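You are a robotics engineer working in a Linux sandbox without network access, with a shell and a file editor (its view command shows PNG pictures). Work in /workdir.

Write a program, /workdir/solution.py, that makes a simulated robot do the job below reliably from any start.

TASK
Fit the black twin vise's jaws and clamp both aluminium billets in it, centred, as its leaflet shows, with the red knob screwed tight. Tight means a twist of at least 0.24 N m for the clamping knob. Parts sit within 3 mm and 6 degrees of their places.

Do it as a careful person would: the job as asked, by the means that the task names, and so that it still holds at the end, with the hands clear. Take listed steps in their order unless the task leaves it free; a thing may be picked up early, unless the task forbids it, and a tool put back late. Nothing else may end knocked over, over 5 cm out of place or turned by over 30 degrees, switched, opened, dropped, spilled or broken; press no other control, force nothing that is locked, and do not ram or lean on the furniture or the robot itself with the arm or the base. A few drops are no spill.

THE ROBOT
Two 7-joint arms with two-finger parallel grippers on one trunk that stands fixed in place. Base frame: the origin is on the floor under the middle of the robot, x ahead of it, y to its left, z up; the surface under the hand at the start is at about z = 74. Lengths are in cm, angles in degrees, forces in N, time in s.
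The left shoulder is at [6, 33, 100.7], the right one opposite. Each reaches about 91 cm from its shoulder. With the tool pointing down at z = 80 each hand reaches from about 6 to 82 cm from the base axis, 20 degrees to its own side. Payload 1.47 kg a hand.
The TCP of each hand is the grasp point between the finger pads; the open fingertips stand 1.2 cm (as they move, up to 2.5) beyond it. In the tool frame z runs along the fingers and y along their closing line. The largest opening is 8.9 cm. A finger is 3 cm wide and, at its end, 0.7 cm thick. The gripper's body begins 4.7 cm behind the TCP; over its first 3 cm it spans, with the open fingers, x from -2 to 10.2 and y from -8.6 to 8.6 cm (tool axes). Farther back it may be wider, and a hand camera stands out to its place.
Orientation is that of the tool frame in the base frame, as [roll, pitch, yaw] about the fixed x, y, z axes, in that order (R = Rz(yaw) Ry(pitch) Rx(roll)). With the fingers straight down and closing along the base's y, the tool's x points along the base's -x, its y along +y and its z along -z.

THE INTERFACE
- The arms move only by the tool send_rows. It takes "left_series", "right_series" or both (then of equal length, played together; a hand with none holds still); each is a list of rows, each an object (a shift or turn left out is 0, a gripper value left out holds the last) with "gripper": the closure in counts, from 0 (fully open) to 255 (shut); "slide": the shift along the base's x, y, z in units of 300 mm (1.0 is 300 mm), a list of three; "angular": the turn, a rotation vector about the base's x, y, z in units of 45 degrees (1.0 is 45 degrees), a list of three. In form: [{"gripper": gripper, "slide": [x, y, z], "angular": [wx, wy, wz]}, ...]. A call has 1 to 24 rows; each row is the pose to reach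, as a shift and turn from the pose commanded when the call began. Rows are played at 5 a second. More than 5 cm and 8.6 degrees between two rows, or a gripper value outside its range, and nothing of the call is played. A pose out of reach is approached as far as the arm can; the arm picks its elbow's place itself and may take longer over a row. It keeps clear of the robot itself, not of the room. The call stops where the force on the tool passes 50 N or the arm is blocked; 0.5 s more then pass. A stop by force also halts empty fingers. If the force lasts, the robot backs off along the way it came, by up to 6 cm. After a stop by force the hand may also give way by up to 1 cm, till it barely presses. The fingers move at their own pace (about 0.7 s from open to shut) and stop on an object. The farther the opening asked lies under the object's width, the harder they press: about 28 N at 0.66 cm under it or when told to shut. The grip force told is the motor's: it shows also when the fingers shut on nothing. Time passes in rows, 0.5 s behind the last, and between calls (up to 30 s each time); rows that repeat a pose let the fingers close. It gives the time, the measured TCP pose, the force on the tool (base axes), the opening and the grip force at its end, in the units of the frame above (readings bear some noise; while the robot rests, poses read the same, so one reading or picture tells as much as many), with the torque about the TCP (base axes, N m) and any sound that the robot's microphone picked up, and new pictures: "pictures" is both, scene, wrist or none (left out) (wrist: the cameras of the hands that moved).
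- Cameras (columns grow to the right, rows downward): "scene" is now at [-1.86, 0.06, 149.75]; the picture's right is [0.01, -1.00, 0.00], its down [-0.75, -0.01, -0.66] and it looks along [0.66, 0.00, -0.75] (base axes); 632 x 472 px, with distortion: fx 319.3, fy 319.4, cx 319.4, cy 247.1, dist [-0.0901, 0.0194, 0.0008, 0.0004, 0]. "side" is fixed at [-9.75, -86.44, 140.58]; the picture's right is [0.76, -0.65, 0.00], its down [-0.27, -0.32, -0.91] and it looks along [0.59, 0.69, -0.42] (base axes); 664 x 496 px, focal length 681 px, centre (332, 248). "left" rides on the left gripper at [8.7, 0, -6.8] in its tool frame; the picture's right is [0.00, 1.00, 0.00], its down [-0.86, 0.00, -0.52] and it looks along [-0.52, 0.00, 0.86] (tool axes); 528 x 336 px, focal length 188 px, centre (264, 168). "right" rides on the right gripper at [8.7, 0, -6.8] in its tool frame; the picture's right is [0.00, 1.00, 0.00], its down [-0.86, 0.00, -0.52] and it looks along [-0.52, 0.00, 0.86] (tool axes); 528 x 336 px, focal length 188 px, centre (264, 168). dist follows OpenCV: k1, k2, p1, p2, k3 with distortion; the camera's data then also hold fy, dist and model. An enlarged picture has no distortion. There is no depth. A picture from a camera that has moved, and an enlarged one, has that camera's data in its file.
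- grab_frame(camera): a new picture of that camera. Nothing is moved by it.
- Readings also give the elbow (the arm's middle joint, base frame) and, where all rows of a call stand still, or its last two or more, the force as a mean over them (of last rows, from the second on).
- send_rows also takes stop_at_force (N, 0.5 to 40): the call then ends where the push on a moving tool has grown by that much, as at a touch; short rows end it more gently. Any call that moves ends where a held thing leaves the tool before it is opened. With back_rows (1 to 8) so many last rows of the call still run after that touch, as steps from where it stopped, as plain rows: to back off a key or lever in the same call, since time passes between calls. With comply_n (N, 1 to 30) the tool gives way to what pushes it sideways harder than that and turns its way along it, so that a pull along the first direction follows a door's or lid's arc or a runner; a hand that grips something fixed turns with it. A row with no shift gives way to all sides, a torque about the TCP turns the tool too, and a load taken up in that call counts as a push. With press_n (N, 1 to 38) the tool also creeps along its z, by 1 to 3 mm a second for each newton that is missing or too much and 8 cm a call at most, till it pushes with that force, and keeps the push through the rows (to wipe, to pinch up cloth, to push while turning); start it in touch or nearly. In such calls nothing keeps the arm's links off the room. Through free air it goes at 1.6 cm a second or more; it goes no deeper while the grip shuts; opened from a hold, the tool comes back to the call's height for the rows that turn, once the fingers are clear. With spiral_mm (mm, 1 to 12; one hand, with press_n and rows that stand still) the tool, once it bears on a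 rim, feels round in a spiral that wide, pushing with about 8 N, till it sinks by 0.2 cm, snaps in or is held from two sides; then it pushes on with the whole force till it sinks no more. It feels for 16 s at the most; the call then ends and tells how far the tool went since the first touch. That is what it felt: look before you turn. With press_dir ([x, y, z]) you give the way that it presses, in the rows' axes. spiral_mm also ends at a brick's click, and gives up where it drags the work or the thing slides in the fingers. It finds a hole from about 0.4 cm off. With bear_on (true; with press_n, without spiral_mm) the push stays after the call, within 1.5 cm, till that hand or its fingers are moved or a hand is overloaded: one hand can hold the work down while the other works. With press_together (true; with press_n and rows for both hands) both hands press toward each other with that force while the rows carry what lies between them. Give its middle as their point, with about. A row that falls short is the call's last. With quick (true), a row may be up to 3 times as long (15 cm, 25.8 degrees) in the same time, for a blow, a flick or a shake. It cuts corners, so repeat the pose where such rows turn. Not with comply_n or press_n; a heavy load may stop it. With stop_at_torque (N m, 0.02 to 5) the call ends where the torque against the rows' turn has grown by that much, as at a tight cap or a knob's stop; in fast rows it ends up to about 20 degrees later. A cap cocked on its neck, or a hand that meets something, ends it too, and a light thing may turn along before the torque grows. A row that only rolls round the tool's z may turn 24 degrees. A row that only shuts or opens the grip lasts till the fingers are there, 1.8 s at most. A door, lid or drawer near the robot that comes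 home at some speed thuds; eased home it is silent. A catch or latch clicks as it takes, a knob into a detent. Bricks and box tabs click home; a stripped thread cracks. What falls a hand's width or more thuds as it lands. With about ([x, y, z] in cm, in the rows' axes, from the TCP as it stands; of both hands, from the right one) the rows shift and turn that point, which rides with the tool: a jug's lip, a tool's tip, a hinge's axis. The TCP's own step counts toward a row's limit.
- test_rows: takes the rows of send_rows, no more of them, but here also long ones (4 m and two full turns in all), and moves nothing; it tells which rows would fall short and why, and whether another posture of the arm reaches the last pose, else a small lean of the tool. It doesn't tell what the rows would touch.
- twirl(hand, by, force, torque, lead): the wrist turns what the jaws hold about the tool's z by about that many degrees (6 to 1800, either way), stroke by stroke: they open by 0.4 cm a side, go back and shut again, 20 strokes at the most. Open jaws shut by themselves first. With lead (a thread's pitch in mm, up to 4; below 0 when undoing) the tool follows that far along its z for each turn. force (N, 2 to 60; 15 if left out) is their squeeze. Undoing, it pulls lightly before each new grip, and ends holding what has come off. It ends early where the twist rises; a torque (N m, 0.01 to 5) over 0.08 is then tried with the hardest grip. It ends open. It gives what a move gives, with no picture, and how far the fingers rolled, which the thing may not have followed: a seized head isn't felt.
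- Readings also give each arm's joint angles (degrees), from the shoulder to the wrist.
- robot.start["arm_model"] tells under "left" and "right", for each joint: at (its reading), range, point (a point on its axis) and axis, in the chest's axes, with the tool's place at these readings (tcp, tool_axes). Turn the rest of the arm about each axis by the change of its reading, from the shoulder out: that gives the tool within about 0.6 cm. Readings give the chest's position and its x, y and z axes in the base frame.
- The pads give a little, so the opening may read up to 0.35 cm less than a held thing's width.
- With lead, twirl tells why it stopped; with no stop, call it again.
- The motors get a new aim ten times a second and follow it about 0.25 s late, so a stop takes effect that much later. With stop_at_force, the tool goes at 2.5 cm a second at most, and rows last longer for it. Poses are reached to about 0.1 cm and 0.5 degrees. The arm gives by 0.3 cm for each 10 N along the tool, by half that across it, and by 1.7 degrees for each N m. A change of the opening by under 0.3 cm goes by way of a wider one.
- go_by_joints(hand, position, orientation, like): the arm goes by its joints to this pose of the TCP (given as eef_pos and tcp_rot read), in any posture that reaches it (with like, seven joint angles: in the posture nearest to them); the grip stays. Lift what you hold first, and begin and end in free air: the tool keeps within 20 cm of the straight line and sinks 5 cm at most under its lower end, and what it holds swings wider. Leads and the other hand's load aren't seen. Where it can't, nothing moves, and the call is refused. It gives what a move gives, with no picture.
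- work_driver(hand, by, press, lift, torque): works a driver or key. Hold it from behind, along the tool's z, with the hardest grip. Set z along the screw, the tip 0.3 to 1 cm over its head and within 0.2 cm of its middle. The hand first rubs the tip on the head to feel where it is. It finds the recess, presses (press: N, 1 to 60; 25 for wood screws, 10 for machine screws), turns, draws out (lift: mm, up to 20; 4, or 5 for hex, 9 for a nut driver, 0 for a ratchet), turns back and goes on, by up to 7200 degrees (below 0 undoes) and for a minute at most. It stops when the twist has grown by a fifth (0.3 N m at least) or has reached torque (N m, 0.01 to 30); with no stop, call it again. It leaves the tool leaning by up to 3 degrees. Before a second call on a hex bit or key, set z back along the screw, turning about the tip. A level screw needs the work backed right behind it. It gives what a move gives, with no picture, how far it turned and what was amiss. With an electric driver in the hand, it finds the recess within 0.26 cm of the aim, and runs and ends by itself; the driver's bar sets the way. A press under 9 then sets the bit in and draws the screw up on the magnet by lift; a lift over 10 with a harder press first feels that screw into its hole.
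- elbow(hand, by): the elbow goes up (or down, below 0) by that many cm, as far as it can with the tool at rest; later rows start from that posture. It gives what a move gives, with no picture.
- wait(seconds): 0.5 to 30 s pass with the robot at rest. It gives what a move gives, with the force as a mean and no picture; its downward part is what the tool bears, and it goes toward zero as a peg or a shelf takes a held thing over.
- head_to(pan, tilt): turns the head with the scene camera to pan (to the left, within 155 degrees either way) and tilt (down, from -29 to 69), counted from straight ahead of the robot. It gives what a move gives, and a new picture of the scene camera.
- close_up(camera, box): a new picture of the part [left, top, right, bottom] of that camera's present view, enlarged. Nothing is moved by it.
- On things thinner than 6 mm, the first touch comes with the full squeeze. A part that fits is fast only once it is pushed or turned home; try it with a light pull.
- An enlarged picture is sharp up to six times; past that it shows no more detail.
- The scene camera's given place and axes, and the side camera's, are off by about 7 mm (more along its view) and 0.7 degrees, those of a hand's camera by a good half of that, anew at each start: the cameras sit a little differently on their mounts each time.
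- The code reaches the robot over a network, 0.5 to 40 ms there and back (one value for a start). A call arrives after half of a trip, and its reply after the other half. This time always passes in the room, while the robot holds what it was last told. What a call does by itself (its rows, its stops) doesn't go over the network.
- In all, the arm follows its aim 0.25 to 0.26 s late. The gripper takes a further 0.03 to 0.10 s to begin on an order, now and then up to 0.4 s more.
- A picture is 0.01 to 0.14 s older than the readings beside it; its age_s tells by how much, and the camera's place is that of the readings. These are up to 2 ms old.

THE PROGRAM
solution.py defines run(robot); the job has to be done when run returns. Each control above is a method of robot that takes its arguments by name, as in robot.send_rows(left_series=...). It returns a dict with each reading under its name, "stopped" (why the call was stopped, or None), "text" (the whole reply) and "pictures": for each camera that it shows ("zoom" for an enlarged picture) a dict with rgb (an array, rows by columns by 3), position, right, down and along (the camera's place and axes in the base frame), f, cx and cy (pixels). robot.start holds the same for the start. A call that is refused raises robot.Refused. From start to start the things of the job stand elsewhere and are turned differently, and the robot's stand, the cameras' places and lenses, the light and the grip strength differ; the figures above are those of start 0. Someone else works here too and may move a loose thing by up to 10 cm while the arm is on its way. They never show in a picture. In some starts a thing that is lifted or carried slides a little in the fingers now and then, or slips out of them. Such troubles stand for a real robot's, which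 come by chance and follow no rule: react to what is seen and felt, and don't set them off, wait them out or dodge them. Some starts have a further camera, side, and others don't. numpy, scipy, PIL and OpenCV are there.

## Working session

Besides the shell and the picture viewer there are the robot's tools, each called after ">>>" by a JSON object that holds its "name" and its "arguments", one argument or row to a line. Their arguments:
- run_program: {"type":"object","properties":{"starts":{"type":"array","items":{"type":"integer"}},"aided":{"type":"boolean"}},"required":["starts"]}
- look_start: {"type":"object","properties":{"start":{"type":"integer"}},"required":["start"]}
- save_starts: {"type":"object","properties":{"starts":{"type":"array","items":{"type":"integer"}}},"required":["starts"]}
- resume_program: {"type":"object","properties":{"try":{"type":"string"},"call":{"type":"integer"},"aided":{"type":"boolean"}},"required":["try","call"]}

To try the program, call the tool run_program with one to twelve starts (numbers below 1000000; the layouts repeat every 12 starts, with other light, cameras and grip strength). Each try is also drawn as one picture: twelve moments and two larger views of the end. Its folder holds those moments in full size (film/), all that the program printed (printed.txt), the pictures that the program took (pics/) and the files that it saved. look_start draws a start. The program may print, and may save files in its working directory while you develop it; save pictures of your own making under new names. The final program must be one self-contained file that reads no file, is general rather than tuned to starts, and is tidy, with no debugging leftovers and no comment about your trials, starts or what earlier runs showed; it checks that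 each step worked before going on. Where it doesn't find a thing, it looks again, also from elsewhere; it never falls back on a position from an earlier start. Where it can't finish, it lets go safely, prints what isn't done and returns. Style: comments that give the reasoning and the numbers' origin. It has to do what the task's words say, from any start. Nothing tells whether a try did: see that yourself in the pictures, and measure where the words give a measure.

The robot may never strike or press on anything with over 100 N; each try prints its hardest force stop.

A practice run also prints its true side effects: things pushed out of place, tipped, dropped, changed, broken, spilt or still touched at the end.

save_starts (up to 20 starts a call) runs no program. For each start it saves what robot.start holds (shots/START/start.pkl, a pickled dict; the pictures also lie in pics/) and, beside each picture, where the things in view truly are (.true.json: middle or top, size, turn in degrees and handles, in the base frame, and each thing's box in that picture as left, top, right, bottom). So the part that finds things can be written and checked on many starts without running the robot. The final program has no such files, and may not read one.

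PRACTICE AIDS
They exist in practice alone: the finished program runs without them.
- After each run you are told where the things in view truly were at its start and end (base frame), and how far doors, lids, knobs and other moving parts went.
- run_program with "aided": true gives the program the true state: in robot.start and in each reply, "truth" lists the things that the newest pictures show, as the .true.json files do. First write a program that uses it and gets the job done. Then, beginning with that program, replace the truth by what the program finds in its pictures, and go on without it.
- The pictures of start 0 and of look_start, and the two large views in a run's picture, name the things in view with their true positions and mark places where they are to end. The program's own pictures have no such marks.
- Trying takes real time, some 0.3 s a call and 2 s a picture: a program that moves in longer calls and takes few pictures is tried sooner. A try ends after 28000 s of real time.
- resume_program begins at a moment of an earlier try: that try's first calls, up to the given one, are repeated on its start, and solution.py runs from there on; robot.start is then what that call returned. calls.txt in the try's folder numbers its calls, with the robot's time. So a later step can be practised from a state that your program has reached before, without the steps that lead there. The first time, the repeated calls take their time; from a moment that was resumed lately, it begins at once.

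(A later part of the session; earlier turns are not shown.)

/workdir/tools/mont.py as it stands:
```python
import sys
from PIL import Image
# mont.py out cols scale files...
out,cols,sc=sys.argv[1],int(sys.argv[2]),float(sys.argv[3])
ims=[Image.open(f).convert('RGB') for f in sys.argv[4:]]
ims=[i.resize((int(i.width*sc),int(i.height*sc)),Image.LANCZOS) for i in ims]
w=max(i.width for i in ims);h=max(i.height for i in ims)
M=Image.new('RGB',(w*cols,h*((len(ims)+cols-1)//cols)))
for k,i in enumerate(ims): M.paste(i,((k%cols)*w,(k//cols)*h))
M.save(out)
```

View /workdir/v/a.png

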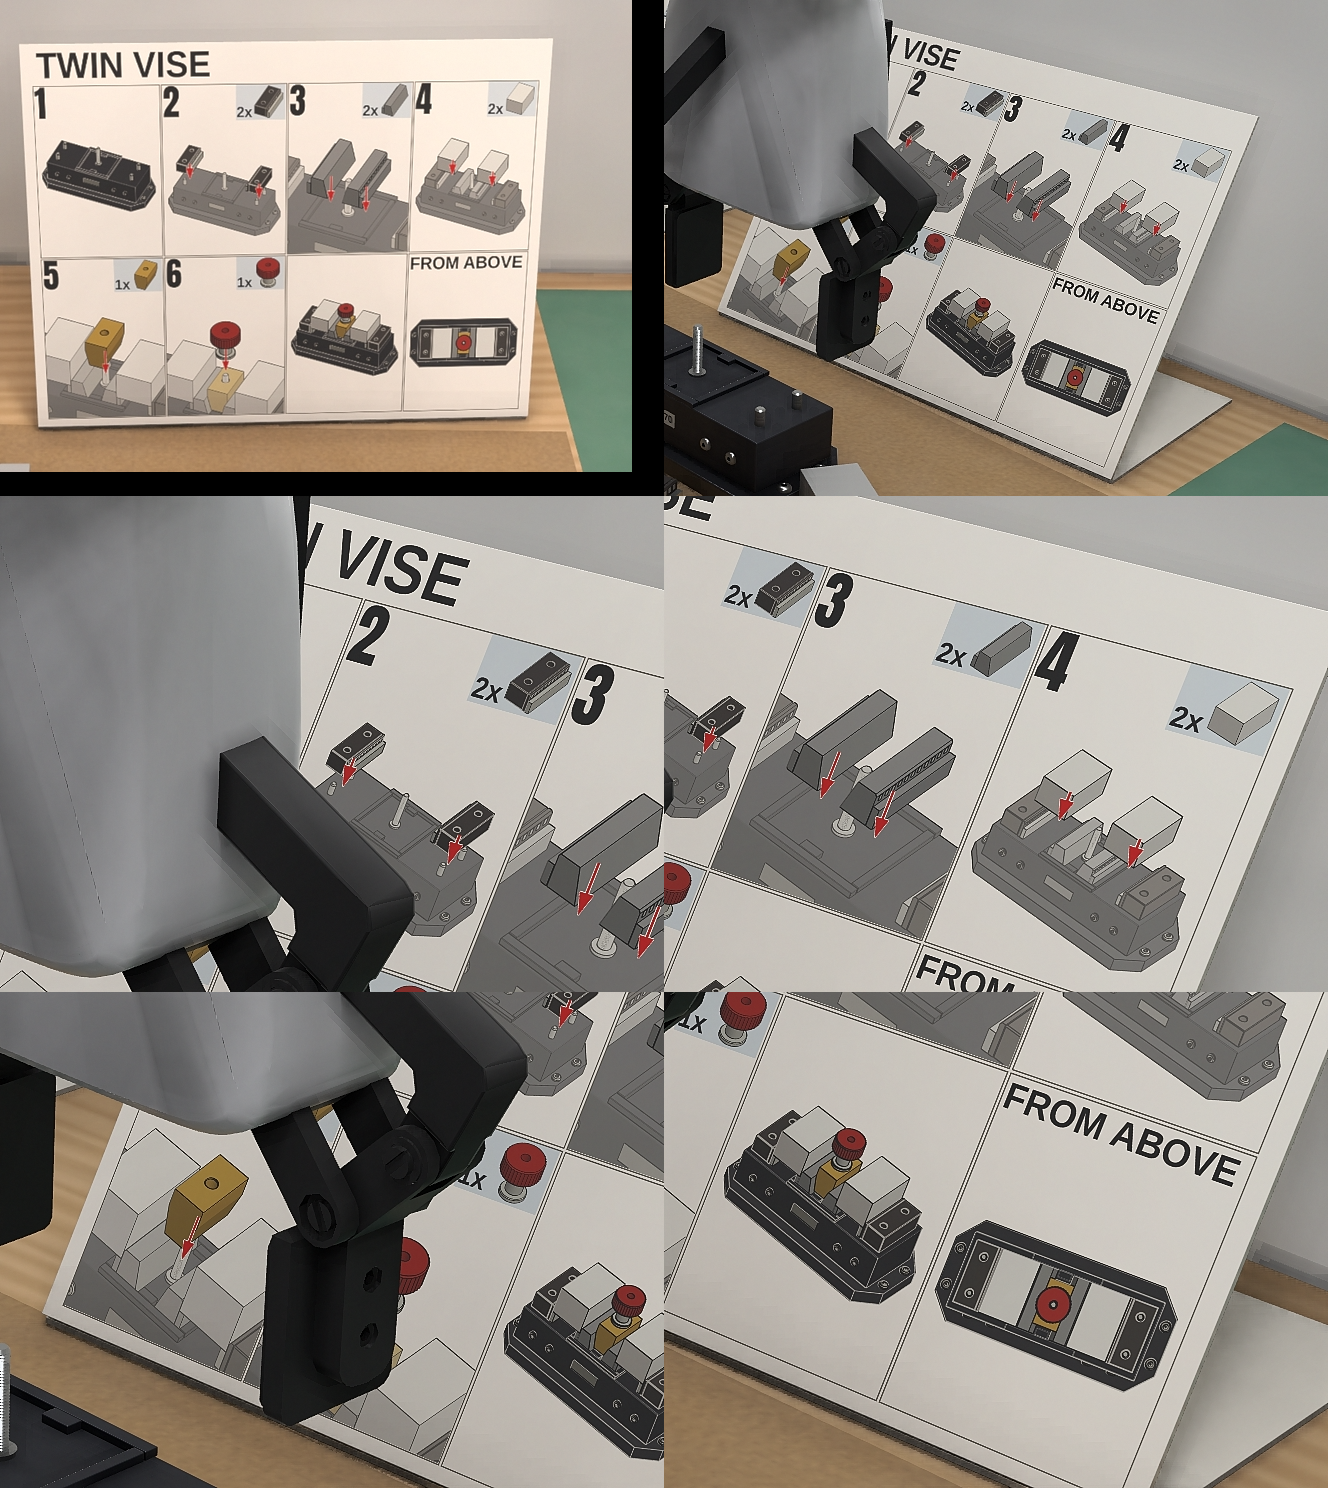

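View /workdir/v/b.png

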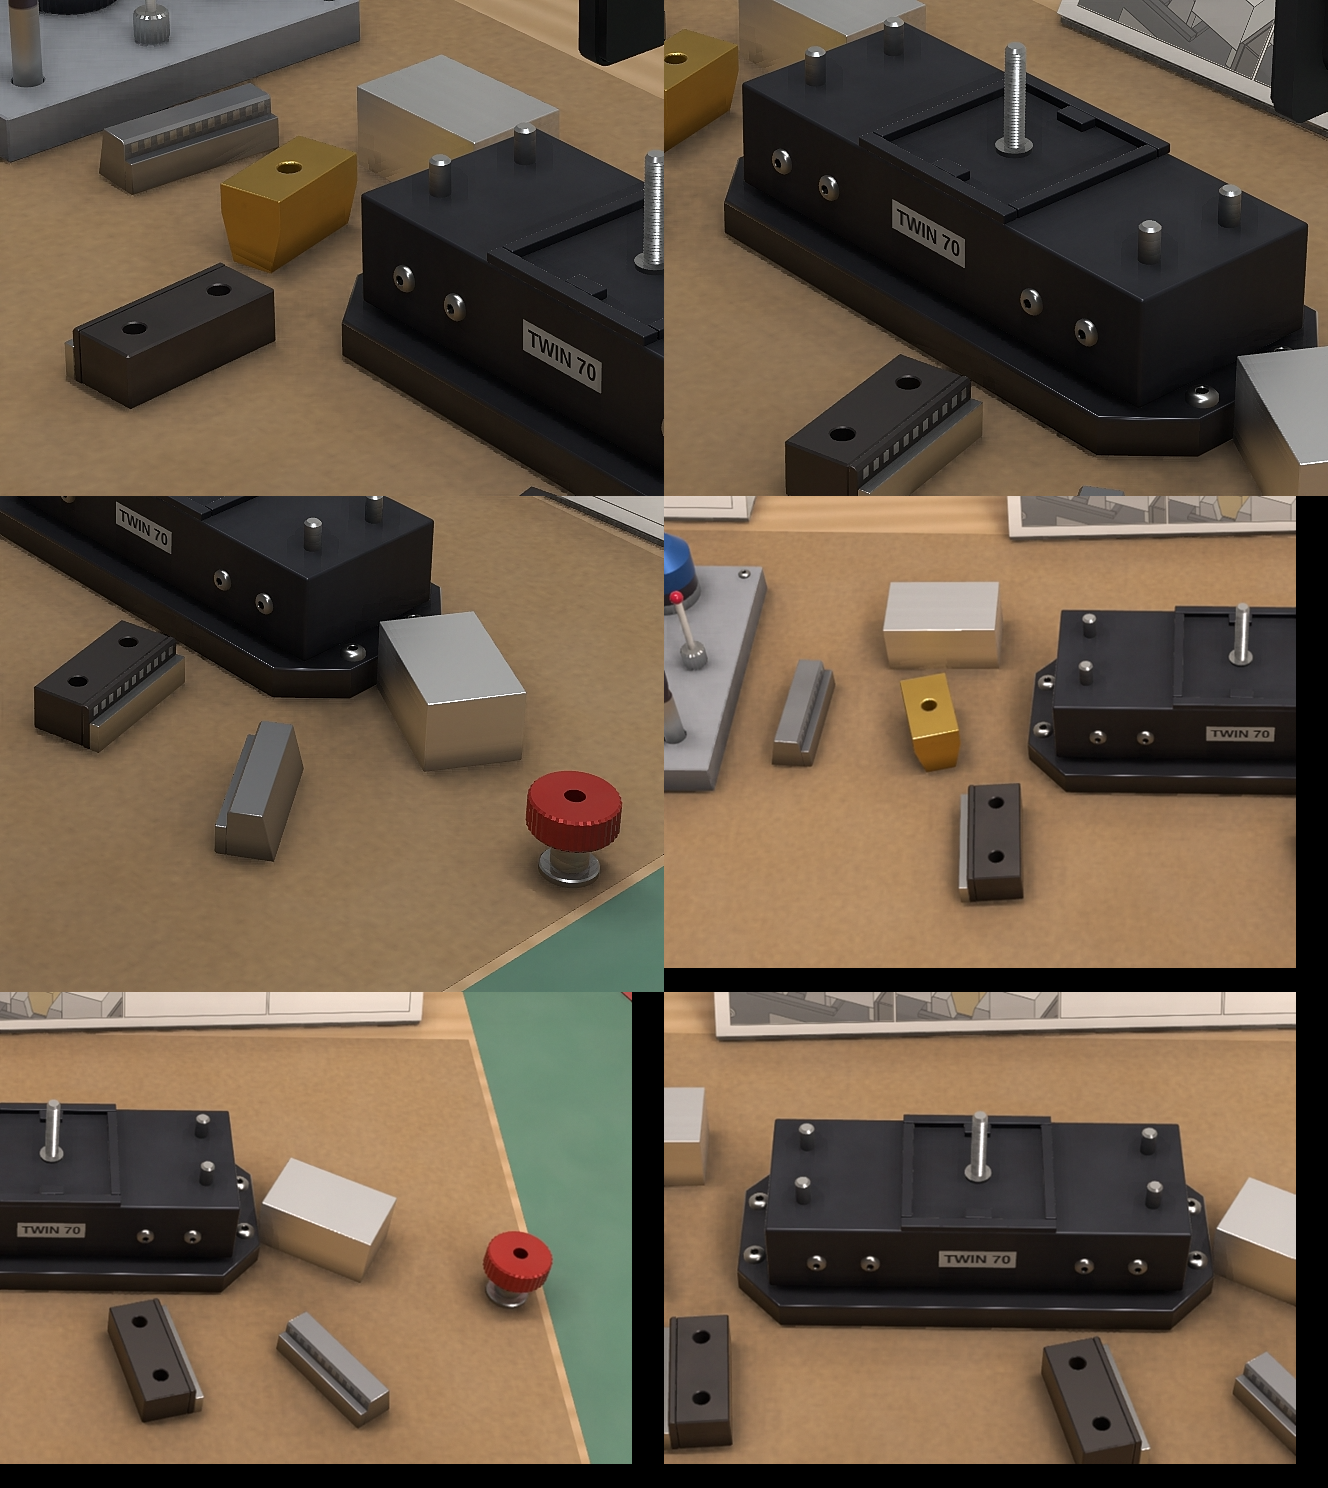

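```bash
cd /workdir; python3 tools/mont.py v/a.png 3 1 shots/{0,1,2,3,4,5}/pics/000_scene.png 2>&1 | tail -1; python3 tools/mont.py v/b.png 3 1 shots/{6,7,8,9,10,11}/pics/000_scene.png; python3 - <<'EOF'
import pickle,json
for s in range(12):
    d=pickle.load(open(f'shots/{s}/start.pkl','rb'))
    print(s,d['left_eef_pos'],d['right_eef_pos'],d['chest position'],d['head pan, tilt'],{k:(v['rgb'].shape,v['f']) for k,v in d['pictures'].items()}, d['pictures']['scene']['position'])
    seen={}
    for c in ('scene','left','right','side'):
        for t in json.load(open(f'shots/{s}/pics/000_{c}.true.json'))['things']:
            seen[(t['name'],tuple(t['centre']))]=t
    for k,t in sorted(seen.items()): print('   ',t['name'],t['centre'],t['size'],t['yaw'])
EOF
```

```text
0 [35.67, 16.14, 111.34] [37.17, -12.26, 109.81] [0.0, 0.01, 100.71] [0.4, 48.9] {'scene': ((472, 632, 3), 319.3), 'right': ((336, 528, 3), 187.7), 'left': ((336, 528, 3), 187.7), 'side': ((496, 664, 3), 681.4)} [-1.8600e+00  6.0000e-02  1.4975e+02]
    aluminium billet [67.0, -20.0, 75.7] [4.5, 7.0, 3.5] -29.0
    aluminium billet [75.0, 15.9, 75.7] [4.5, 7.0, 3.5] 1.0
    brass wedge [66.6, 15.8, 75.6] [2.8, 5.0, 3.2] -74.0
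    clamping knob [62.7, -30.6, 75.8] [3.5, 3.5, 3.7] -90.0
    fixed jaw [56.5, -9.0, 75.1] [3.6, 7.0, 2.2] 105.0
    fixed jaw [57.7, 11.4, 75.1] [3.6, 7.0, 2.2] -85.0
    sliding jaw [56.0, -19.3, 75.1] [2.5, 7.0, 2.2] 125.0
    sliding jaw [67.8, 24.0, 75.1] [2.5, 7.0, 2.2] -93.0
1 [41.01, 21.46, 108.7] [36.53, -14.11, 112.49] [0.01, 0.01, 100.69] [-1.5, 48.3] {'scene': ((472, 632, 3), 341.6), 'right': ((336, 528, 3), 187.7), 'left': ((336, 528, 3), 187.7), 'side': ((496, 664, 3), 650.6)} [ -1.81  -0.23 149.84]
    aluminium billet [75.3, 16.5, 75.7] [4.5, 7.0, 3.5] 30.0
    aluminium billet [80.0, -11.2, 75.7] [4.5, 7.0, 3.5] 5.0
    brass wedge [66.4, 14.2, 75.6] [2.8, 5.0, 3.2] -112.0
    clamping knob [81.2, -29.6, 75.8] [3.5, 3.5, 3.7] -76.0
    fixed jaw [55.8, 5.5, 75.1] [3.6, 7.0, 2.2] -106.0
    fixed jaw [62.5, -20.5, 75.1] [3.6, 7.0, 2.2] 89.0
    gold collet [64.9, 37.0, 76.0] [2.4, 2.4, 3.2] -90.0
    ruby stylus [71.1, 31.0, 78.6] [1.4, 1.4, 6.5] -90.0
    sliding jaw [55.8, 15.3, 75.1] [2.5, 7.0, 2.2] -102.0
    sliding jaw [74.4, -23.3, 75.1] [2.5, 7.0, 2.2] 88.0
    twist drill [64.9, 31.0, 79.2] [1.2, 1.2, 9.6] -90.0
2 [35.46, 16.56, 112.06] [37.24, -58.03, 107.29] [-0.0, -0.01, 100.71] [2.0, 47.2] {'scene': ((472, 632, 3), 304.6), 'right': ((336, 528, 3), 187.7), 'left': ((336, 528, 3), 187.7), 'side': ((496, 664, 3), 681.4)} [ -1.7    0.29 149.99]
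    aluminium billet [70.4, 13.5, 75.7] [4.5, 7.0, 3.5] -9.0
    aluminium billet [76.0, -14.9, 75.7] [4.5, 7.0, 3.5] -2.0
    brass wedge [78.9, 26.1, 75.6] [2.8, 5.0, 3.2] -78.0
    clamping knob [70.2, -30.7, 75.8] [3.5, 3.5, 3.7] -122.0
    fixed jaw [58.6, -20.7, 75.1] [3.6, 7.0, 2.2] 102.0
    fixed jaw [60.6, 11.2, 75.1] [3.6, 7.0, 2.2] -68.0
    sliding jaw [59.9, 22.2, 75.1] [2.5, 7.0, 2.2] -97.0
    sliding jaw [72.8, -21.5, 75.1] [2.5, 7.0, 2.2] 90.0
3 [37.05, 12.6, 107.87] [43.59, -15.61, 106.31] [-0.01, 0.0, 100.7] [-7.0, 39.4] {'scene': ((472, 632, 3), 322.4), 'right': ((336, 528, 3), 187.7), 'left': ((336, 528, 3), 187.7), 'side': ((496, 664, 3), 638.6)} [ -1.1   -1.12 151.2 ]
    aluminium billet [75.5, -21.1, 75.7] [4.5, 7.0, 3.5] -22.0
    aluminium billet [78.7, 13.8, 75.7] [4.5, 7.0, 3.5] -27.0
    brass wedge [68.4, 12.2, 75.6] [2.8, 5.0, 3.2] -99.0
    clamping knob [76.8, -30.4, 75.8] [3.5, 3.5, 3.7] -109.0
    fixed jaw [57.7, 2.7, 75.1] [3.6, 7.0, 2.2] -116.0
    fixed jaw [61.9, -21.9, 75.1] [3.6, 7.0, 2.2] 97.0
    sliding jaw [53.1, 15.4, 75.1] [2.5, 7.0, 2.2] -72.0
    sliding jaw [57.3, -30.2, 75.1] [2.5, 7.0, 2.2] 99.0
    twist drill [64.9, 31.0, 79.2] [1.2, 1.2, 9.6] -90.0
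4 [46.39, 25.75, 104.69] [41.68, -20.16, 108.81] [-0.0, 0.01, 100.69] [2.7, 38.2] {'scene': ((472, 632, 3), 295.8), 'right': ((336, 528, 3), 187.7), 'left': ((336, 528, 3), 187.7), 'side': ((496, 664, 3), 646.7)} [ -0.95   0.44 151.39]
    aluminium billet [75.2, 14.2, 75.7] [4.5, 7.0, 3.5] 19.0
    aluminium billet [78.8, -20.9, 75.7] [4.5, 7.0, 3.5] 34.0
    brass wedge [66.1, 11.6, 75.6] [2.8, 5.0, 3.2] -83.0
    clamping knob [71.6, -30.4, 75.8] [3.5, 3.5, 3.7] -93.0
    collet nut [71.1, 36.8, 77.1] [4.1, 4.1, 2.3] -90.0
    fixed jaw [56.7, 11.5, 75.1] [3.6, 7.0, 2.2] -87.0
    fixed jaw [57.3, -16.3, 75.1] [3.6, 7.0, 2.2] 64.0
    gold collet [64.9, 37.0, 76.0] [2.4, 2.4, 3.2] -90.0
    ruby stylus [71.1, 31.0, 78.6] [1.4, 1.4, 6.5] -90.0
    sliding jaw [69.3, -21.7, 75.1] [2.5, 7.0, 2.2] 116.0
    sliding jaw [70.0, 22.7, 75.1] [2.5, 7.0, 2.2] -59.0
    touch probe [77.3, 34.0, 77.5] [4.0, 4.0, 5.7] -90.0
    twist drill [64.9, 31.0, 79.2] [1.2, 1.2, 9.6] -90.0
5 [41.98, 19.5, 105.47] [44.42, -12.99, 103.32] [-0.01, -0.01, 100.71] [-3.5, 48.8] {'scene': ((472, 632, 3), 351.5), 'right': ((336, 528, 3), 187.7), 'left': ((336, 528, 3), 187.7), 'side': ((496, 664, 3), 674.7)} [ -1.87  -0.5  149.77]
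    aluminium billet [74.0, 13.6, 75.7] [4.5, 7.0, 3.5] 25.0
    aluminium billet [79.2, -17.9, 75.7] [4.5, 7.0, 3.5] 4.0
    brass wedge [74.6, 25.0, 75.6] [2.8, 5.0, 3.2] -88.0
    clamping knob [72.7, -28.5, 75.8] [3.5, 3.5, 3.7] -66.0
    collet nut [71.1, 36.8, 77.1] [4.1, 4.1, 2.3] -90.0
    fixed jaw [62.8, -16.5, 75.1] [3.6, 7.0, 2.2] 54.0
    fixed jaw [64.2, 14.6, 75.1] [3.6, 7.0, 2.2] -85.0
    gold collet [64.9, 37.0, 76.0] [2.4, 2.4, 3.2] -90.0
    ruby stylus [71.1, 31.0, 78.6] [1.4, 1.4, 6.5] -90.0
    sliding jaw [53.0, 9.9, 75.1] [2.5, 7.0, 2.2] -80.0
    sliding jaw [54.6, -29.0, 75.1] [2.5, 7.0, 2.2] 116.0
    twist drill [64.9, 31.0, 79.2] [1.2, 1.2, 9.6] -90.0
6 [35.8, 15.88, 110.12] [42.55, -18.18, 107.9] [-0.01, -0.0, 100.71] [1.2, 48.2] {'scene': ((472, 632, 3), 343.7), 'right': ((336, 528, 3), 187.7), 'left': ((336, 528, 3), 187.7), 'side': ((496, 664, 3), 681.4)} [ -1.8    0.18 149.85]
    aluminium billet [73.5, 12.5, 75.7] [4.5, 7.0, 3.5] 24.0
    aluminium billet [82.4, -13.9, 75.7] [4.5, 7.0, 3.5] -5.0
    brass wedge [75.5, 24.8, 75.6] [2.8, 5.0, 3.2] -78.0
    clamping knob [63.1, -23.7, 75.8] [3.5, 3.5, 3.7] -82.0
    fixed jaw [55.0, -13.2, 75.1] [3.6, 7.0, 2.2] 128.0
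    fixed jaw [55.0, 8.3, 75.1] [3.6, 7.0, 2.2] -87.0
    sliding jaw [54.1, 21.2, 75.1] [2.5, 7.0, 2.2] -61.0
    sliding jaw [72.9, -20.9, 75.1] [2.5, 7.0, 2.2] 59.0
7 [41.63, 20.25, 104.83] [36.85, -13.26, 108.19] [-0.0, -0.01, 100.69] [4.1, 39.3] {'scene': ((472, 632, 3), 320.3), 'right': ((336, 528, 3), 187.7), 'left': ((336, 528, 3), 187.7), 'side': ((496, 664, 3), 661.0)} [ -1.04   0.67 151.22]
    aluminium billet [74.1, 13.2, 75.7] [4.5, 7.0, 3.5] -7.0
    aluminium billet [79.6, -10.7, 75.7] [4.5, 7.0, 3.5] 29.0
    brass wedge [75.8, 23.1, 75.6] [2.8, 5.0, 3.2] -92.0
    clamping knob [67.1, -23.5, 75.8] [3.5, 3.5, 3.7] -81.0
    collet nut [71.1, 36.8, 77.1] [4.1, 4.1, 2.3] -90.0
    fixed jaw [52.2, -16.2, 75.1] [3.6, 7.0, 2.2] 76.0
    fixed jaw [59.5, 12.1, 75.1] [3.6, 7.0, 2.2] -76.0
    gold collet [64.9, 37.0, 76.0] [2.4, 2.4, 3.2] -90.0
    ruby stylus [71.1, 31.0, 78.6] [1.4, 1.4, 6.5] -90.0
    sliding jaw [64.7, 20.8, 75.1] [2.5, 7.0, 2.2] -73.0
    sliding jaw [77.3, -20.4, 75.1] [2.5, 7.0, 2.2] 108.0
    twist drill [64.9, 31.0, 79.2] [1.2, 1.2, 9.6] -90.0
8 [39.12, 24.73, 110.2] [44.14, -13.92, 104.28] [-0.01, 0.0, 100.71] [1.7, 47.1] {'scene': ((472, 632, 3), 294.4), 'right': ((336, 528, 3), 187.7), 'left': ((336, 528, 3), 187.7), 'side': ((496, 664, 3), 663.7)} [ -1.68   0.25 150.02]
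    aluminium billet [75.3, 14.2, 75.7] [4.5, 7.0, 3.5] -28.0
    aluminium billet [77.6, -21.6, 75.7] [4.5, 7.0, 3.5] 23.0
    brass wedge [76.8, 21.8, 75.6] [2.8, 5.0, 3.2] -86.0
    clamping knob [86.6, -24.6, 75.8] [3.5, 3.5, 3.7] -98.0
    fixed jaw [61.8, 12.8, 75.1] [3.6, 7.0, 2.2] -67.0
    fixed jaw [67.4, -21.5, 75.1] [3.6, 7.0, 2.2] 97.0
    gold collet [64.9, 37.0, 76.0] [2.4, 2.4, 3.2] -90.0
    sliding jaw [58.3, -15.1, 75.1] [2.5, 7.0, 2.2] 87.0
    sliding jaw [67.5, 24.3, 75.1] [2.5, 7.0, 2.2] -130.0
    twist drill [64.9, 31.0, 79.2] [1.2, 1.2, 9.6] -90.0
9 [37.07, 12.67, 113.08] [44.05, -67.87, 100.15] [0.01, 0.0, 100.67] [-8.4, 49.8] {'scene': ((472, 632, 3), 308.4), 'right': ((336, 528, 3), 187.7), 'left': ((336, 528, 3), 187.7), 'side': ((496, 664, 3), 624.2)} [ -2.04  -1.2  149.61]
    aluminium billet [77.5, 15.0, 75.7] [4.5, 7.0, 3.5] 21.0
    aluminium billet [77.8, -22.1, 75.7] [4.5, 7.0, 3.5] -1.0
    brass wedge [64.4, 12.2, 75.6] [2.8, 5.0, 3.2] -106.0
    clamping knob [76.3, -30.6, 75.8] [3.5, 3.5, 3.7] -126.0
    fixed jaw [57.9, 5.1, 75.1] [3.6, 7.0, 2.2] -112.0
    fixed jaw [58.1, -14.7, 75.1] [3.6, 7.0, 2.2] 121.0
    sliding jaw [60.3, 19.0, 75.1] [2.5, 7.0, 2.2] -94.0
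    sliding jaw [64.7, -26.6, 75.1] [2.5, 7.0, 2.2] 111.0
10 [43.12, 16.8, 107.07] [42.43, -18.49, 102.28] [0.01, -0.01, 100.68] [-5.3, 49.2] {'scene': ((472, 632, 3), 376.2), 'right': ((336, 528, 3), 187.7), 'left': ((336, 528, 3), 187.7), 'side': ((496, 664, 3), 681.4)} [ -1.93  -0.77 149.69]
    aluminium billet [72.5, -19.4, 75.7] [4.5, 7.0, 3.5] -33.0
    aluminium billet [79.0, 15.7, 75.7] [4.5, 7.0, 3.5] -5.0
    brass wedge [74.0, 24.9, 75.6] [2.8, 5.0, 3.2] -108.0
    clamping knob [74.6, -29.9, 75.8] [3.5, 3.5, 3.7] -80.0
    fixed jaw [55.7, -14.4, 75.1] [3.6, 7.0, 2.2] 111.0
    fixed jaw [59.9, 12.5, 75.1] [3.6, 7.0, 2.2] -77.0
    gold collet [64.9, 37.0, 76.0] [2.4, 2.4, 3.2] -90.0
    ruby stylus [71.1, 31.0, 78.6] [1.4, 1.4, 6.5] -90.0
    sliding jaw [60.5, 22.2, 75.1] [2.5, 7.0, 2.2] -63.0
    sliding jaw [62.9, -29.0, 75.1] [2.5, 7.0, 2.2] 124.0
    twist drill [64.9, 31.0, 79.2] [1.2, 1.2, 9.6] -90.0
11 [42.15, 19.08, 105.95] [43.9, -68.05, 100.15] [0.01, -0.01, 100.71] [-6.5, 41.1] {'scene': ((472, 632, 3), 337.1), 'right': ((336, 528, 3), 187.7), 'left': ((336, 528, 3), 187.7), 'side': ((496, 664, 3), 595.8)} [ -1.22  -1.02 150.94]
    aluminium billet [74.7, 11.3, 75.7] [4.5, 7.0, 3.5] 26.0
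    aluminium billet [75.7, -18.3, 75.7] [4.5, 7.0, 3.5] -31.0
    brass wedge [63.5, 11.9, 75.6] [2.8, 5.0, 3.2] -78.0
    clamping knob [86.9, -28.6, 75.8] [3.5, 3.5, 3.7] -128.0
    collet nut [71.1, 36.8, 77.1] [4.1, 4.1, 2.3] -90.0
    fixed jaw [54.4, 8.8, 75.1] [3.6, 7.0, 2.2] -59.0
    fixed jaw [58.2, -19.4, 75.1] [3.6, 7.0, 2.2] 81.0
    gold collet [64.9, 37.0, 76.0] [2.4, 2.4, 3.2] -90.0
    ruby stylus [71.1, 31.0, 78.6] [1.4, 1.4, 6.5] -90.0
    sliding jaw [60.9, -27.8, 75.1] [2.5, 7.0, 2.2] 80.0
    sliding jaw [71.5, 24.6, 75.1] [2.5, 7.0, 2.2] -81.0
    twist drill [64.9, 31.0, 79.2] [1.2, 1.2, 9.6] -90.0
```

View /workdir/v/a.png

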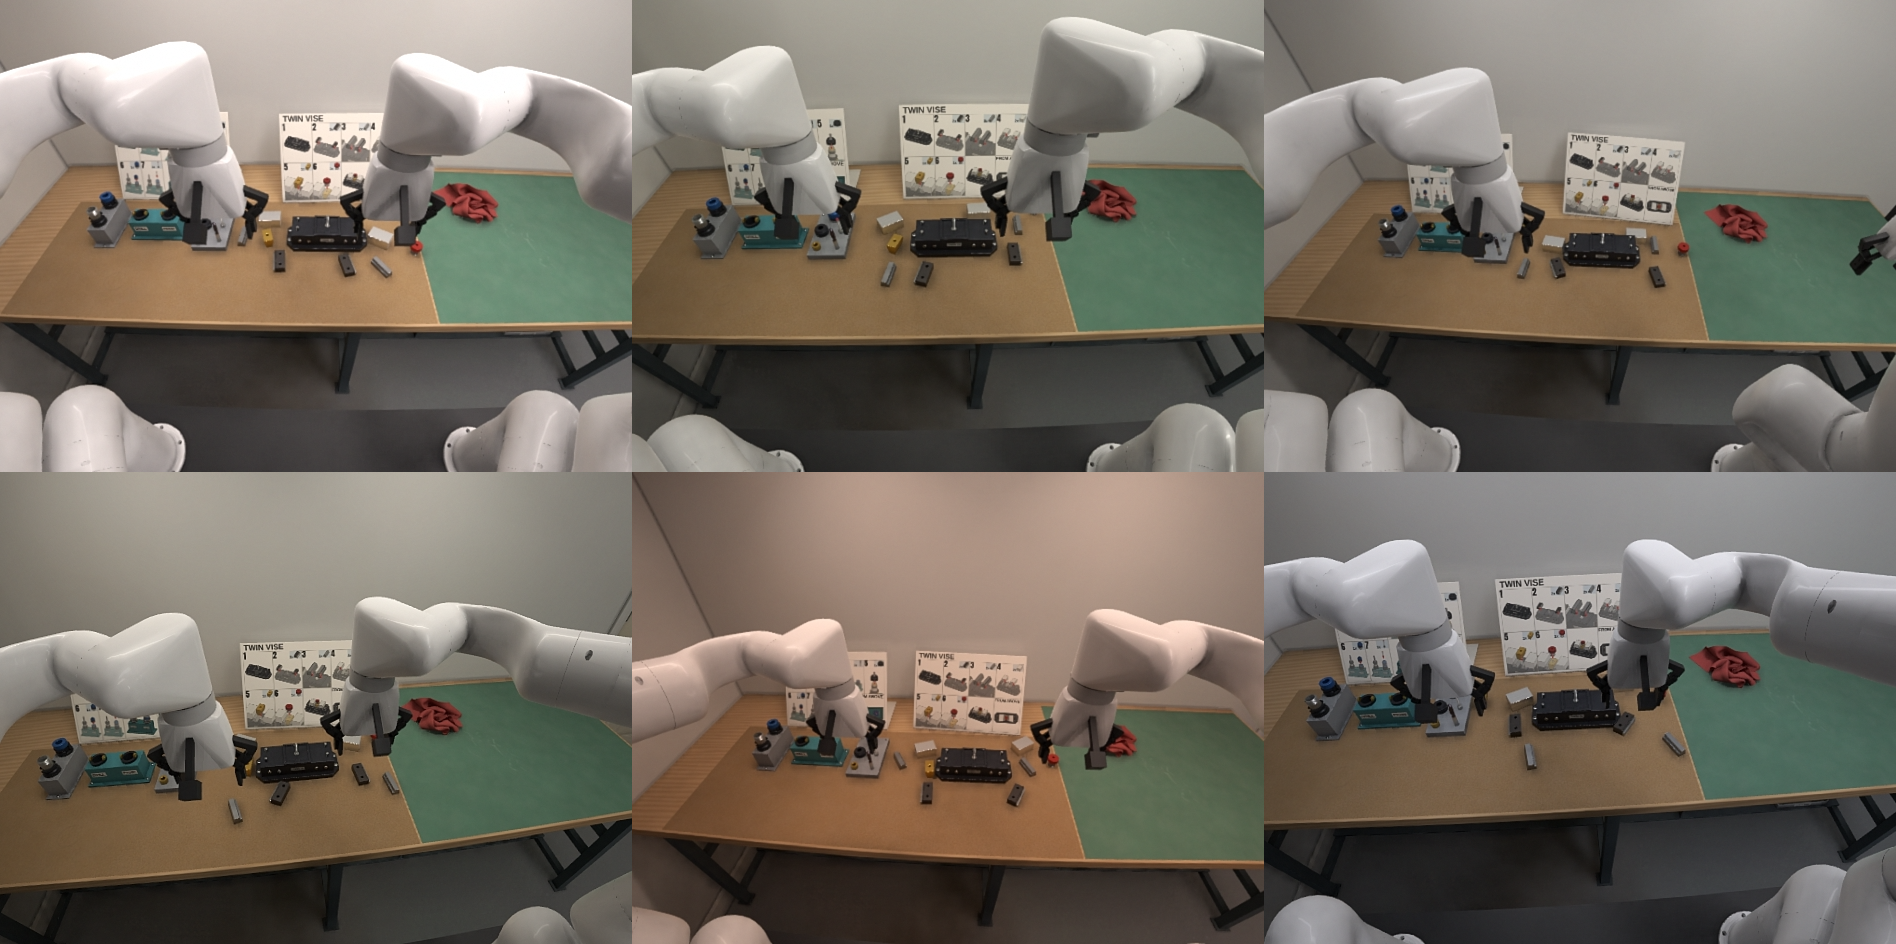

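View /workdir/v/b.png

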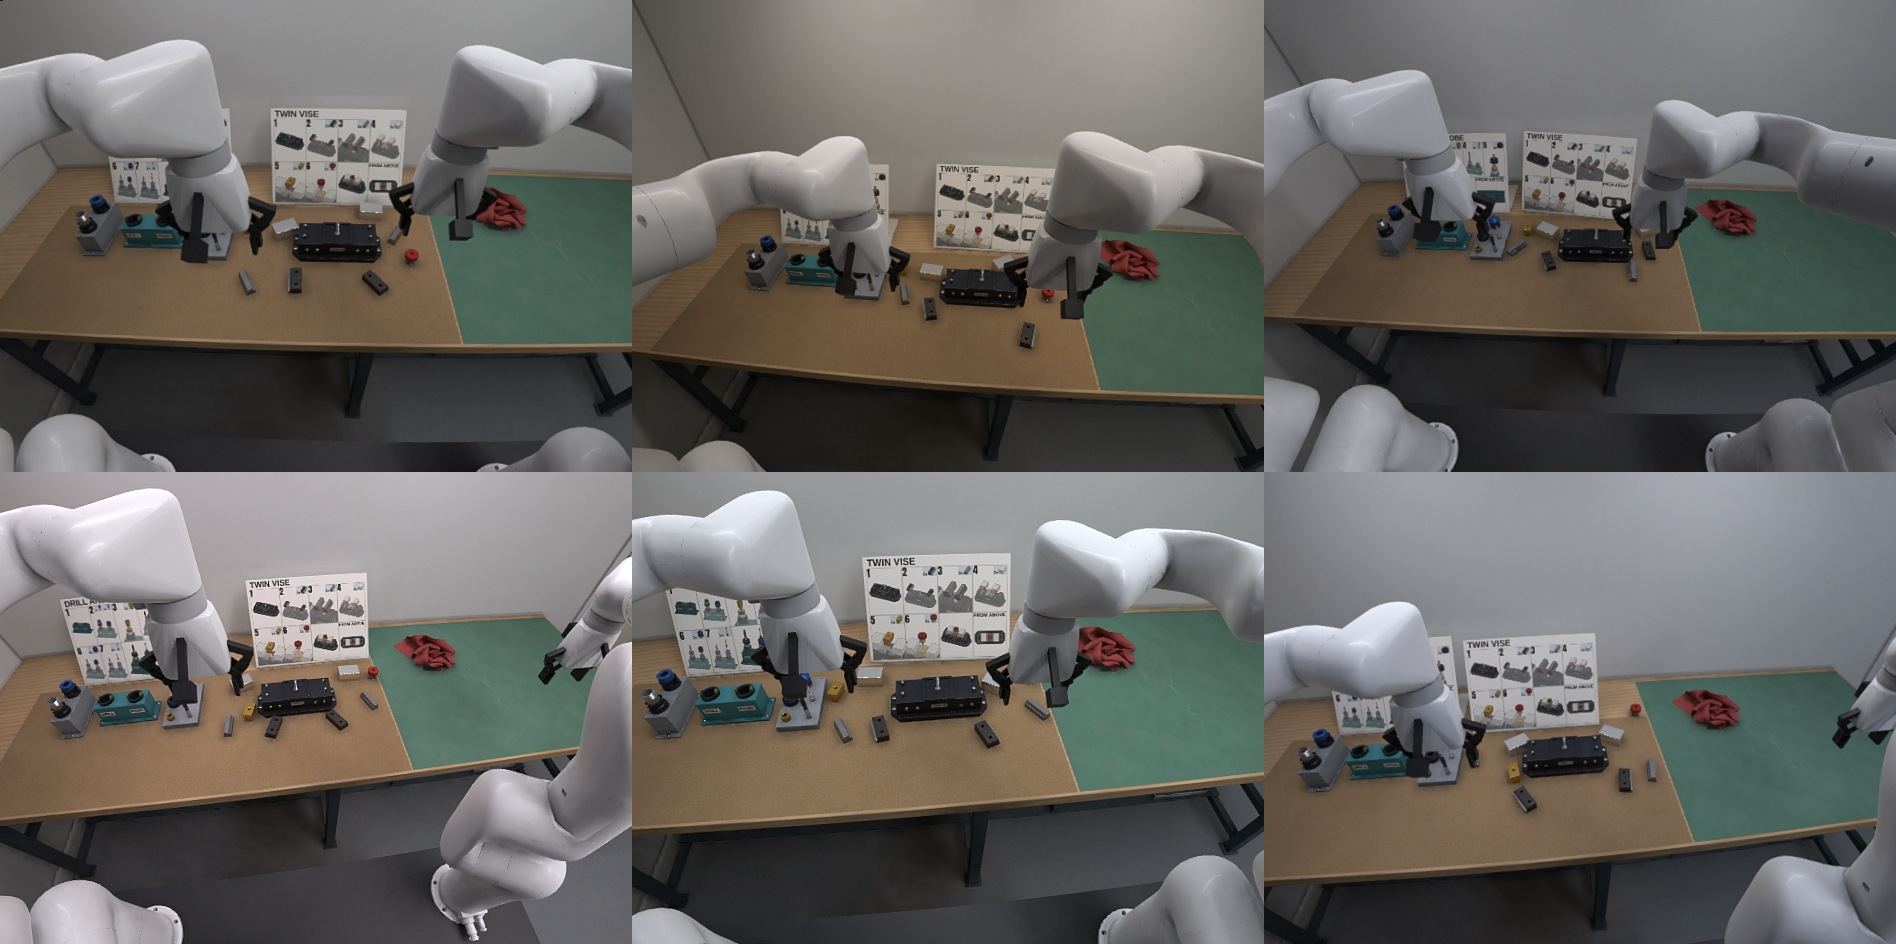

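>>> {"name": "look_start", "arguments": {
  "start": 2
}}

```text
t: 0.0
left_eef_pos: [35.46, 16.56, 112.06]
left_tcp_rot: [-180.0, 0.0, -180.0]
left_wrist_force: [0.0, 0.4, 0.1]
left_torque: [-0.01, -0.03, 0.03]
left_finger_gap: 8.88
left_gripper_force: 0.1
left_joint angles: [62.1, -29.3, -23.4, 116.4, -11.2, 90.9, -138.8]
left_elbow: [3.25, 43.03, 128.76]
right_eef_pos: [37.24, -58.03, 107.29]
right_tcp_rot: [180.0, 0.0, 180.0]
right_wrist_force: [0.6, 0.6, 0.1]
right_torque: [0.0, 0.0, -0.03]
right_finger_gap: 8.88
right_gripper_force: 0.0
right_joint angles: [-49.3, -15.4, 9.1, 115.3, 2.5, 80.0, 139.1]
right_elbow: [4.66, -30.5, 130.52]
chest position: [-0.0, -0.01, 100.71]
chest axes: [[1.0, 0.0, 0.0], [0.0, 1.0, 0.0], [0.0, 0.0, 1.0]]
head pan, tilt: [2.0, 47.2]
pictures: runs/003_start2/pics/000_scene.png, runs/003_start2/pics/000_right.png, runs/003_start2/pics/000_left.png, runs/003_start2/pics/000_side.png
```

```bash
cd /workdir; python3 - <<'EOF'
import pickle,json
for s in (2,9,11):
    d=pickle.load(open(f'shots/{s}/start.pkl','rb'))
    print(d['text'])
    print(d.keys())
print(d['arm_model'])
for s in range(12):
    d=pickle.load(open(f'shots/{s}/start.pkl','rb'))
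    print(d['left_joint angles'],d['right_joint angles'],d['left_tcp_rot'],d['right_tcp_rot'])
    print({k:v for k,v in d['pictures']['scene'].items() if k in('f','fy','cx','cy','dist')},{k:v for k,v in d['pictures']['left'].items() if k in('f','fy','cx','cy','dist')})
EOF
python3 tools/mont.py v/a.png 4 0.9 shots/{0,1,2,3,4,5,6,7,8,9,10,11}/pics/000_{left,right}.png
```

```text
t: 0.0
left_eef_pos: [35.46, 16.56, 112.06]
left_tcp_rot: [-180.0, 0.0, -180.0]
left_wrist_force: [0.0, 0.4, 0.1]
left_torque: [-0.01, -0.03, 0.03]
left_finger_gap: 8.88
left_gripper_force: 0.1
left_joint angles: [62.1, -29.3, -23.4, 116.4, -11.2, 90.9, -138.8]
left_elbow: [3.25, 43.03, 128.76]
right_eef_pos: [37.24, -58.03, 107.29]
right_tcp_rot: [180.0, 0.0, 180.0]
right_wrist_force: [0.6, 0.6, 0.1]
right_torque: [0.0, 0.0, -0.03]
right_finger_gap: 8.88
right_gripper_force: 0.0
right_joint angles: [-49.3, -15.4, 9.1, 115.3, 2.5, 80.0, 139.1]
right_elbow: [4.66, -30.5, 130.52]
chest position: [-0.0, -0.01, 100.71]
chest axes: [[1.0, 0.0, 0.0], [0.0, 1.0, 0.0], [0.0, 0.0, 1.0]]
head pan, tilt: [2.0, 47.2]
dict_keys(['stopped', 'text', 't', 'left_eef_pos', 'left_tcp_rot', 'left_wrist_force', 'left_torque', 'left_finger_gap', 'left_gripper_force', 'left_joint angles', 'left_elbow', 'right_eef_pos', 'right_tcp_rot', 'right_wrist_force', 'right_torque', 'right_finger_gap', 'right_gripper_force', 'right_joint angles', 'right_elbow', 'chest position', 'chest axes', 'head pan, tilt', 'pictures', 'arm_model'])
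t: 0.0
left_eef_pos: [37.07, 12.67, 113.08]
left_tcp_rot: [180.0, 0.0, 180.0]
left_wrist_force: [0.2, 0.4, 1.0]
left_torque: [0.0, 0.0, 0.01]
left_finger_gap: 8.85
left_gripper_force: 0.0
left_joint angles: [63.2, -21.5, -23.1, 109.3, -8.3, 90.6, -138.5]
left_elbow: [4.87, 39.38, 129.77]
right_eef_pos: [44.05, -67.87, 100.15]
right_tcp_rot: [-180.0, 0.0, -180.0]
right_wrist_force: [-0.1, 0.4, -0.4]
right_torque: [0.0, 0.0, 0.04]
right_finger_gap: 8.89
right_gripper_force: 0.0
right_joint angles: [-29.8, 8.0, -13.6, 101.8, 2.0, 70.4, 136.0]
right_elbow: [13.19, -38.86, 128.98]
chest position: [0.01, 0.0, 100.67]
chest axes: [[1.0, 0.0, 0.0], [0.0, 1.0, 0.0], [0.0, 0.0, 1.0]]
head pan, tilt: [-8.4, 49.8]
dict_keys(['stopped', 'text', 't', 'left_eef_pos', 'left_tcp_rot', 'left_wrist_force', 'left_torque', 'left_finger_gap', 'left_gripper_force', 'left_joint angles', 'left_elbow', 'right_eef_pos', 'right_tcp_rot', 'right_wrist_force', 'right_torque', 'right_finger_gap', 'right_gripper_force', 'right_joint angles', 'right_elbow', 'chest position', 'chest axes', 'head pan, tilt', 'pictures', 'arm_model'])
t: 0.0
left_eef_pos: [42.15, 19.08, 105.95]
left_tcp_rot: [180.0, 0.0, 180.0]
left_wrist_force: [-0.1, -0.1, 0.0]
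left_torque: [0.0, 0.01, -0.01]
left_finger_gap: 8.86
left_gripper_force: 0.0
left_joint angles: [38.6, -18.5, -14.9, 119.8, -4.8, 78.2, -154.5]
left_elbow: [3.57, 36.59, 130.25]
right_eef_pos: [43.9, -68.05, 100.15]
right_tcp_rot: [180.0, 0.0, 180.0]
right_wrist_force: [-0.1, 0.5, -0.1]
right_torque: [0.02, 0.0, 0.01]
right_finger_gap: 8.89
right_gripper_force: 0.1
right_joint angles: [-25.0, 8.2, -19.0, 101.8, 2.8, 70.4, 135.2]
right_elbow: [13.27, -38.56, 128.64]
chest position: [0.01, -0.01, 100.71]
chest axes: [[1.0, 0.0, 0.0], [0.0, 1.0, 0.0], [0.0, 0.0, 1.0]]
head pan, tilt: [-6.5, 41.1]
dict_keys(['stopped', 'text', 't', 'left_eef_pos', 'left_tcp_rot', 'left_wrist_force', 'left_torque', 'left_finger_gap', 'left_gripper_force', 'left_joint angles', 'left_elbow', 'right_eef_pos', 'right_tcp_rot', 'right_wrist_force', 'right_torque', 'right_finger_gap', 'right_gripper_force', 'right_joint angles', 'right_elbow', 'chest position', 'chest axes', 'head pan, tilt', 'pictures', 'arm_model'])
{'left': {'at': [38.61, -18.51, -14.87, 119.82, -4.78, 78.16, -154.53], 'range': [[-175.0, 175.0], [-116.0, 118.0], [-175.0, 175.0], [-3.0, 181.0], [-175.0, 175.0], [-95.0, 178.0], [-175.0, 175.0]], 'point': [[6.0, 33.0, 0.0], [6.0, 33.0, 0.0], [-1.27, 38.81, 27.78], [3.33, 36.86, 29.39], [35.3, 22.34, 29.92], [35.3, 22.34, 29.92], [42.16, 19.08, 20.22]], 'axis': [[0.0, 0.0, -1.0], [0.6241, 0.7814, 0.0], [0.2481, -0.1982, -0.9482], [0.4131, 0.9071, -0.0815], [-0.8836, 0.4208, 0.2052], [0.43, 0.9028, 0.0], [0.0, 0.0, 1.0]], 'slides': [False, False, False, False, False, False, False], 'tcp': [42.16, 19.08, 5.24], 'tool_axes': [[-1.0, 0.0, 0.0], [0.0, 1.0, 0.0], [0.0, 0.0, -1.0]]}, 'right': {'at': [-25.02, 8.17, -19.01, 101.84, 2.82, 70.45, 135.21], 'range': [[-175.0, 175.0], [-116.0, 118.0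], [-175.0, 175.0], [-3.0, 181.0], [-175.0, 175.0], [-95.0, 178.0], [-175.0, 175.0]], 'point': [[6.0, -33.0, 0.0], [6.0, -33.0, 0.0], [9.77, -34.76, 29.0], [13.5, -38.39, 28.3], [38.51, -62.68, 24.13], [38.51, -62.68, 24.13], [43.91, -68.04, 14.43]], 'axis': [[0.0, 0.0, 1.0], [0.423, 0.9061, 0.0], [0.1287, -0.0601, 0.9899], [0.692, 0.7204, -0.0463], [0.6688, -0.6639, -0.3346], [0.7046, 0.7096, 0.0001], [0.0001, 0.0, -1.0]], 'slides': [False, False, False, False, False, False, False], 'tcp': [43.91, -68.04, -0.55], 'tool_axes': [[-1.0, 0.0001, -0.0001], [0.0001, 1.0, 0.0], [0.0001, 0.0, -1.0]]}}
[62.2, -28.8, -23.5, 117.2, -11.1, 89.5, -138.6] [58.5, -21.3, -19.8, 115.2, -7.1, 85.1, -139.5] [180.0, 0.0, 180.0] [180.0, 0.0, 180.0]
{'f': 319.3, 'cx': 319.4, 'cy': 247.1, 'fy': 319.4, 'dist': array([-0.0901,  0.0194,  0.0008,  0.0004,  0.    ])} {'f': 187.7, 'cx': 264.0, 'cy': 168.0}
[37.0, -22.0, -15.0, 118.2, -5.6, 83.2, -156.3] [62.8, -24.4, -23.3, 112.4, -9.4, 90.3, -138.6] [-180.0, 0.0, 180.0] [-180.0, 0.0, 180.0]
{'f': 341.6, 'cx': 319.4, 'cy': 247.1, 'fy': 341.7, 'dist': array([-0.0901,  0.0194,  0.0008,  0.0004,  0.    ])} {'f': 187.7, 'cx': 264.0, 'cy': 168.0}
[62.1, -29.3, -23.4, 116.4, -11.2, 90.9, -138.8] [-49.3, -15.4, 9.1, 115.3, 2.5, 80.0, 139.1] [-180.0, 0.0, -180.0] [180.0, 0.0, 180.0]
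{'f': 304.6, 'cx': 319.4, 'cy': 247.1, 'fy': 304.7, 'dist': array([-0.0901,  0.0194,  0.0008,  0.0004,  0.    ])} {'f': 187.7, 'cx': 264.0, 'cy': 168.0}
[53.5, -21.8, -16.3, 119.2, -6.1, 81.8, -140.9] [85.8, -22.2, -50.7, 114.0, -17.3, 80.8, -139.9] [-180.0, 0.0, -180.0] [-180.0, 0.1, 180.0]
{'f': 322.4, 'cx': 319.4, 'cy': 247.1, 'fy': 322.5, 'dist': array([-0.0901,  0.0194,  0.0008,  0.0004,  0.    ])} {'f': 187.7, 'cx': 264.0, 'cy': 168.0}
[71.2, -23.4, -51.1, 117.2, -18.4, 78.6, -153.7] [80.5, -30.8, -45.4, 115.4, -21.4, 87.5, -139.6] [180.0, 0.0, 180.0] [-180.0, 0.0, -180.0]
{'f': 295.8, 'cx': 319.4, 'cy': 247.1, 'fy': 295.9, 'dist': array([-0.0901,  0.0194,  0.0008,  0.0004,  0.    ])} {'f': 187.7, 'cx': 264.0, 'cy': 168.0}
[72.8, -26.5, -42.1, 120.5, -17.6, 80.3, -143.1] [52.3, -9.6, -22.9, 115.6, -3.9, 73.4, -149.2] [-180.0, 0.0, 180.0] [180.0, 0.0, -180.0]
{'f': 351.5, 'cx': 319.4, 'cy': 247.1, 'fy': 351.6, 'dist': array([-0.0901,  0.0194,  0.0008,  0.0004,  0.    ])} {'f': 187.7, 'cx': 264.0, 'cy': 168.0}
[61.2, -28.5, -23.1, 119.2, -10.8, 87.4, -138.8] [82.8, -27.2, -47.6, 114.5, -19.8, 84.8, -139.6] [180.0, 0.0, -180.0] [180.0, 0.1, 180.0]
{'f': 343.7, 'cx': 319.4, 'cy': 247.1, 'fy': 343.8, 'dist': array([-0.0901,  0.0194,  0.0008,  0.0004,  0.    ])} {'f': 187.7, 'cx': 264.0, 'cy': 168.0}
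[38.2, -20.5, -15.6, 123.2, -5.5, 76.6, -155.2] [60.4, -23.8, -22.0, 119.4, -8.8, 82.9, -138.8] [180.0, 0.0, 180.0] [180.0, 0.0, 180.0]
{'f': 320.3, 'cx': 319.4, 'cy': 247.1, 'fy': 320.4, 'dist': array([-0.0901,  0.0194,  0.0008,  0.0004,  0.    ])} {'f': 187.7, 'cx': 264.0, 'cy': 168.0}
[83.8, -44.5, -44.1, 117.7, -29.5, 96.6, -134.5] [83.9, -17.1, -50.3, 115.1, -13.4, 76.4, -141.9] [-180.0, 0.1, 180.0] [180.0, 0.0, -180.0]
{'f': 294.4, 'cx': 319.4, 'cy': 247.1, 'fy': 294.5, 'dist': array([-0.0901,  0.0194,  0.0008,  0.0004,  0.    ])} {'f': 187.7, 'cx': 264.0, 'cy': 168.0}
[63.2, -21.5, -23.1, 109.3, -8.3, 90.6, -138.5] [-29.8, 8.0, -13.6, 101.8, 2.0, 70.4, 136.0] [180.0, 0.0, 180.0] [-180.0, 0.0, -180.0]
{'f': 308.4, 'cx': 319.4, 'cy': 247.1, 'fy': 308.5, 'dist': array([-0.0901,  0.0194,  0.0008,  0.0004,  0.    ])} {'f': 187.7, 'cx': 264.0, 'cy': 168.0}
[39.5, -14.8, -13.7, 114.8, -3.5, 79.6, -153.2] [81.5, -27.9, -49.5, 123.8, -21.5, 76.1, -139.2] [-180.0, 0.0, -180.0] [-180.0, 0.0, 180.0]
{'f': 376.2, 'cx': 319.4, 'cy': 247.1, 'fy': 376.3, 'dist': array([-0.0901,  0.0194,  0.0008,  0.0004,  0.    ])} {'f': 187.7, 'cx': 264.0, 'cy': 168.0}
[38.6, -18.5, -14.9, 119.8, -4.8, 78.2, -154.5] [-25.0, 8.2, -19.0, 101.8, 2.8, 70.4, 135.2] [180.0, 0.0, 180.0] [180.0, 0.0, 180.0]
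{'f': 337.1, 'cx': 319.4, 'cy': 247.1, 'fy': 337.2, 'dist': array([-0.0901,  0.0194,  0.0008,  0.0004,  0.    ])} {'f': 187.7, 'cx': 264.0, 'cy': 168.0}
```

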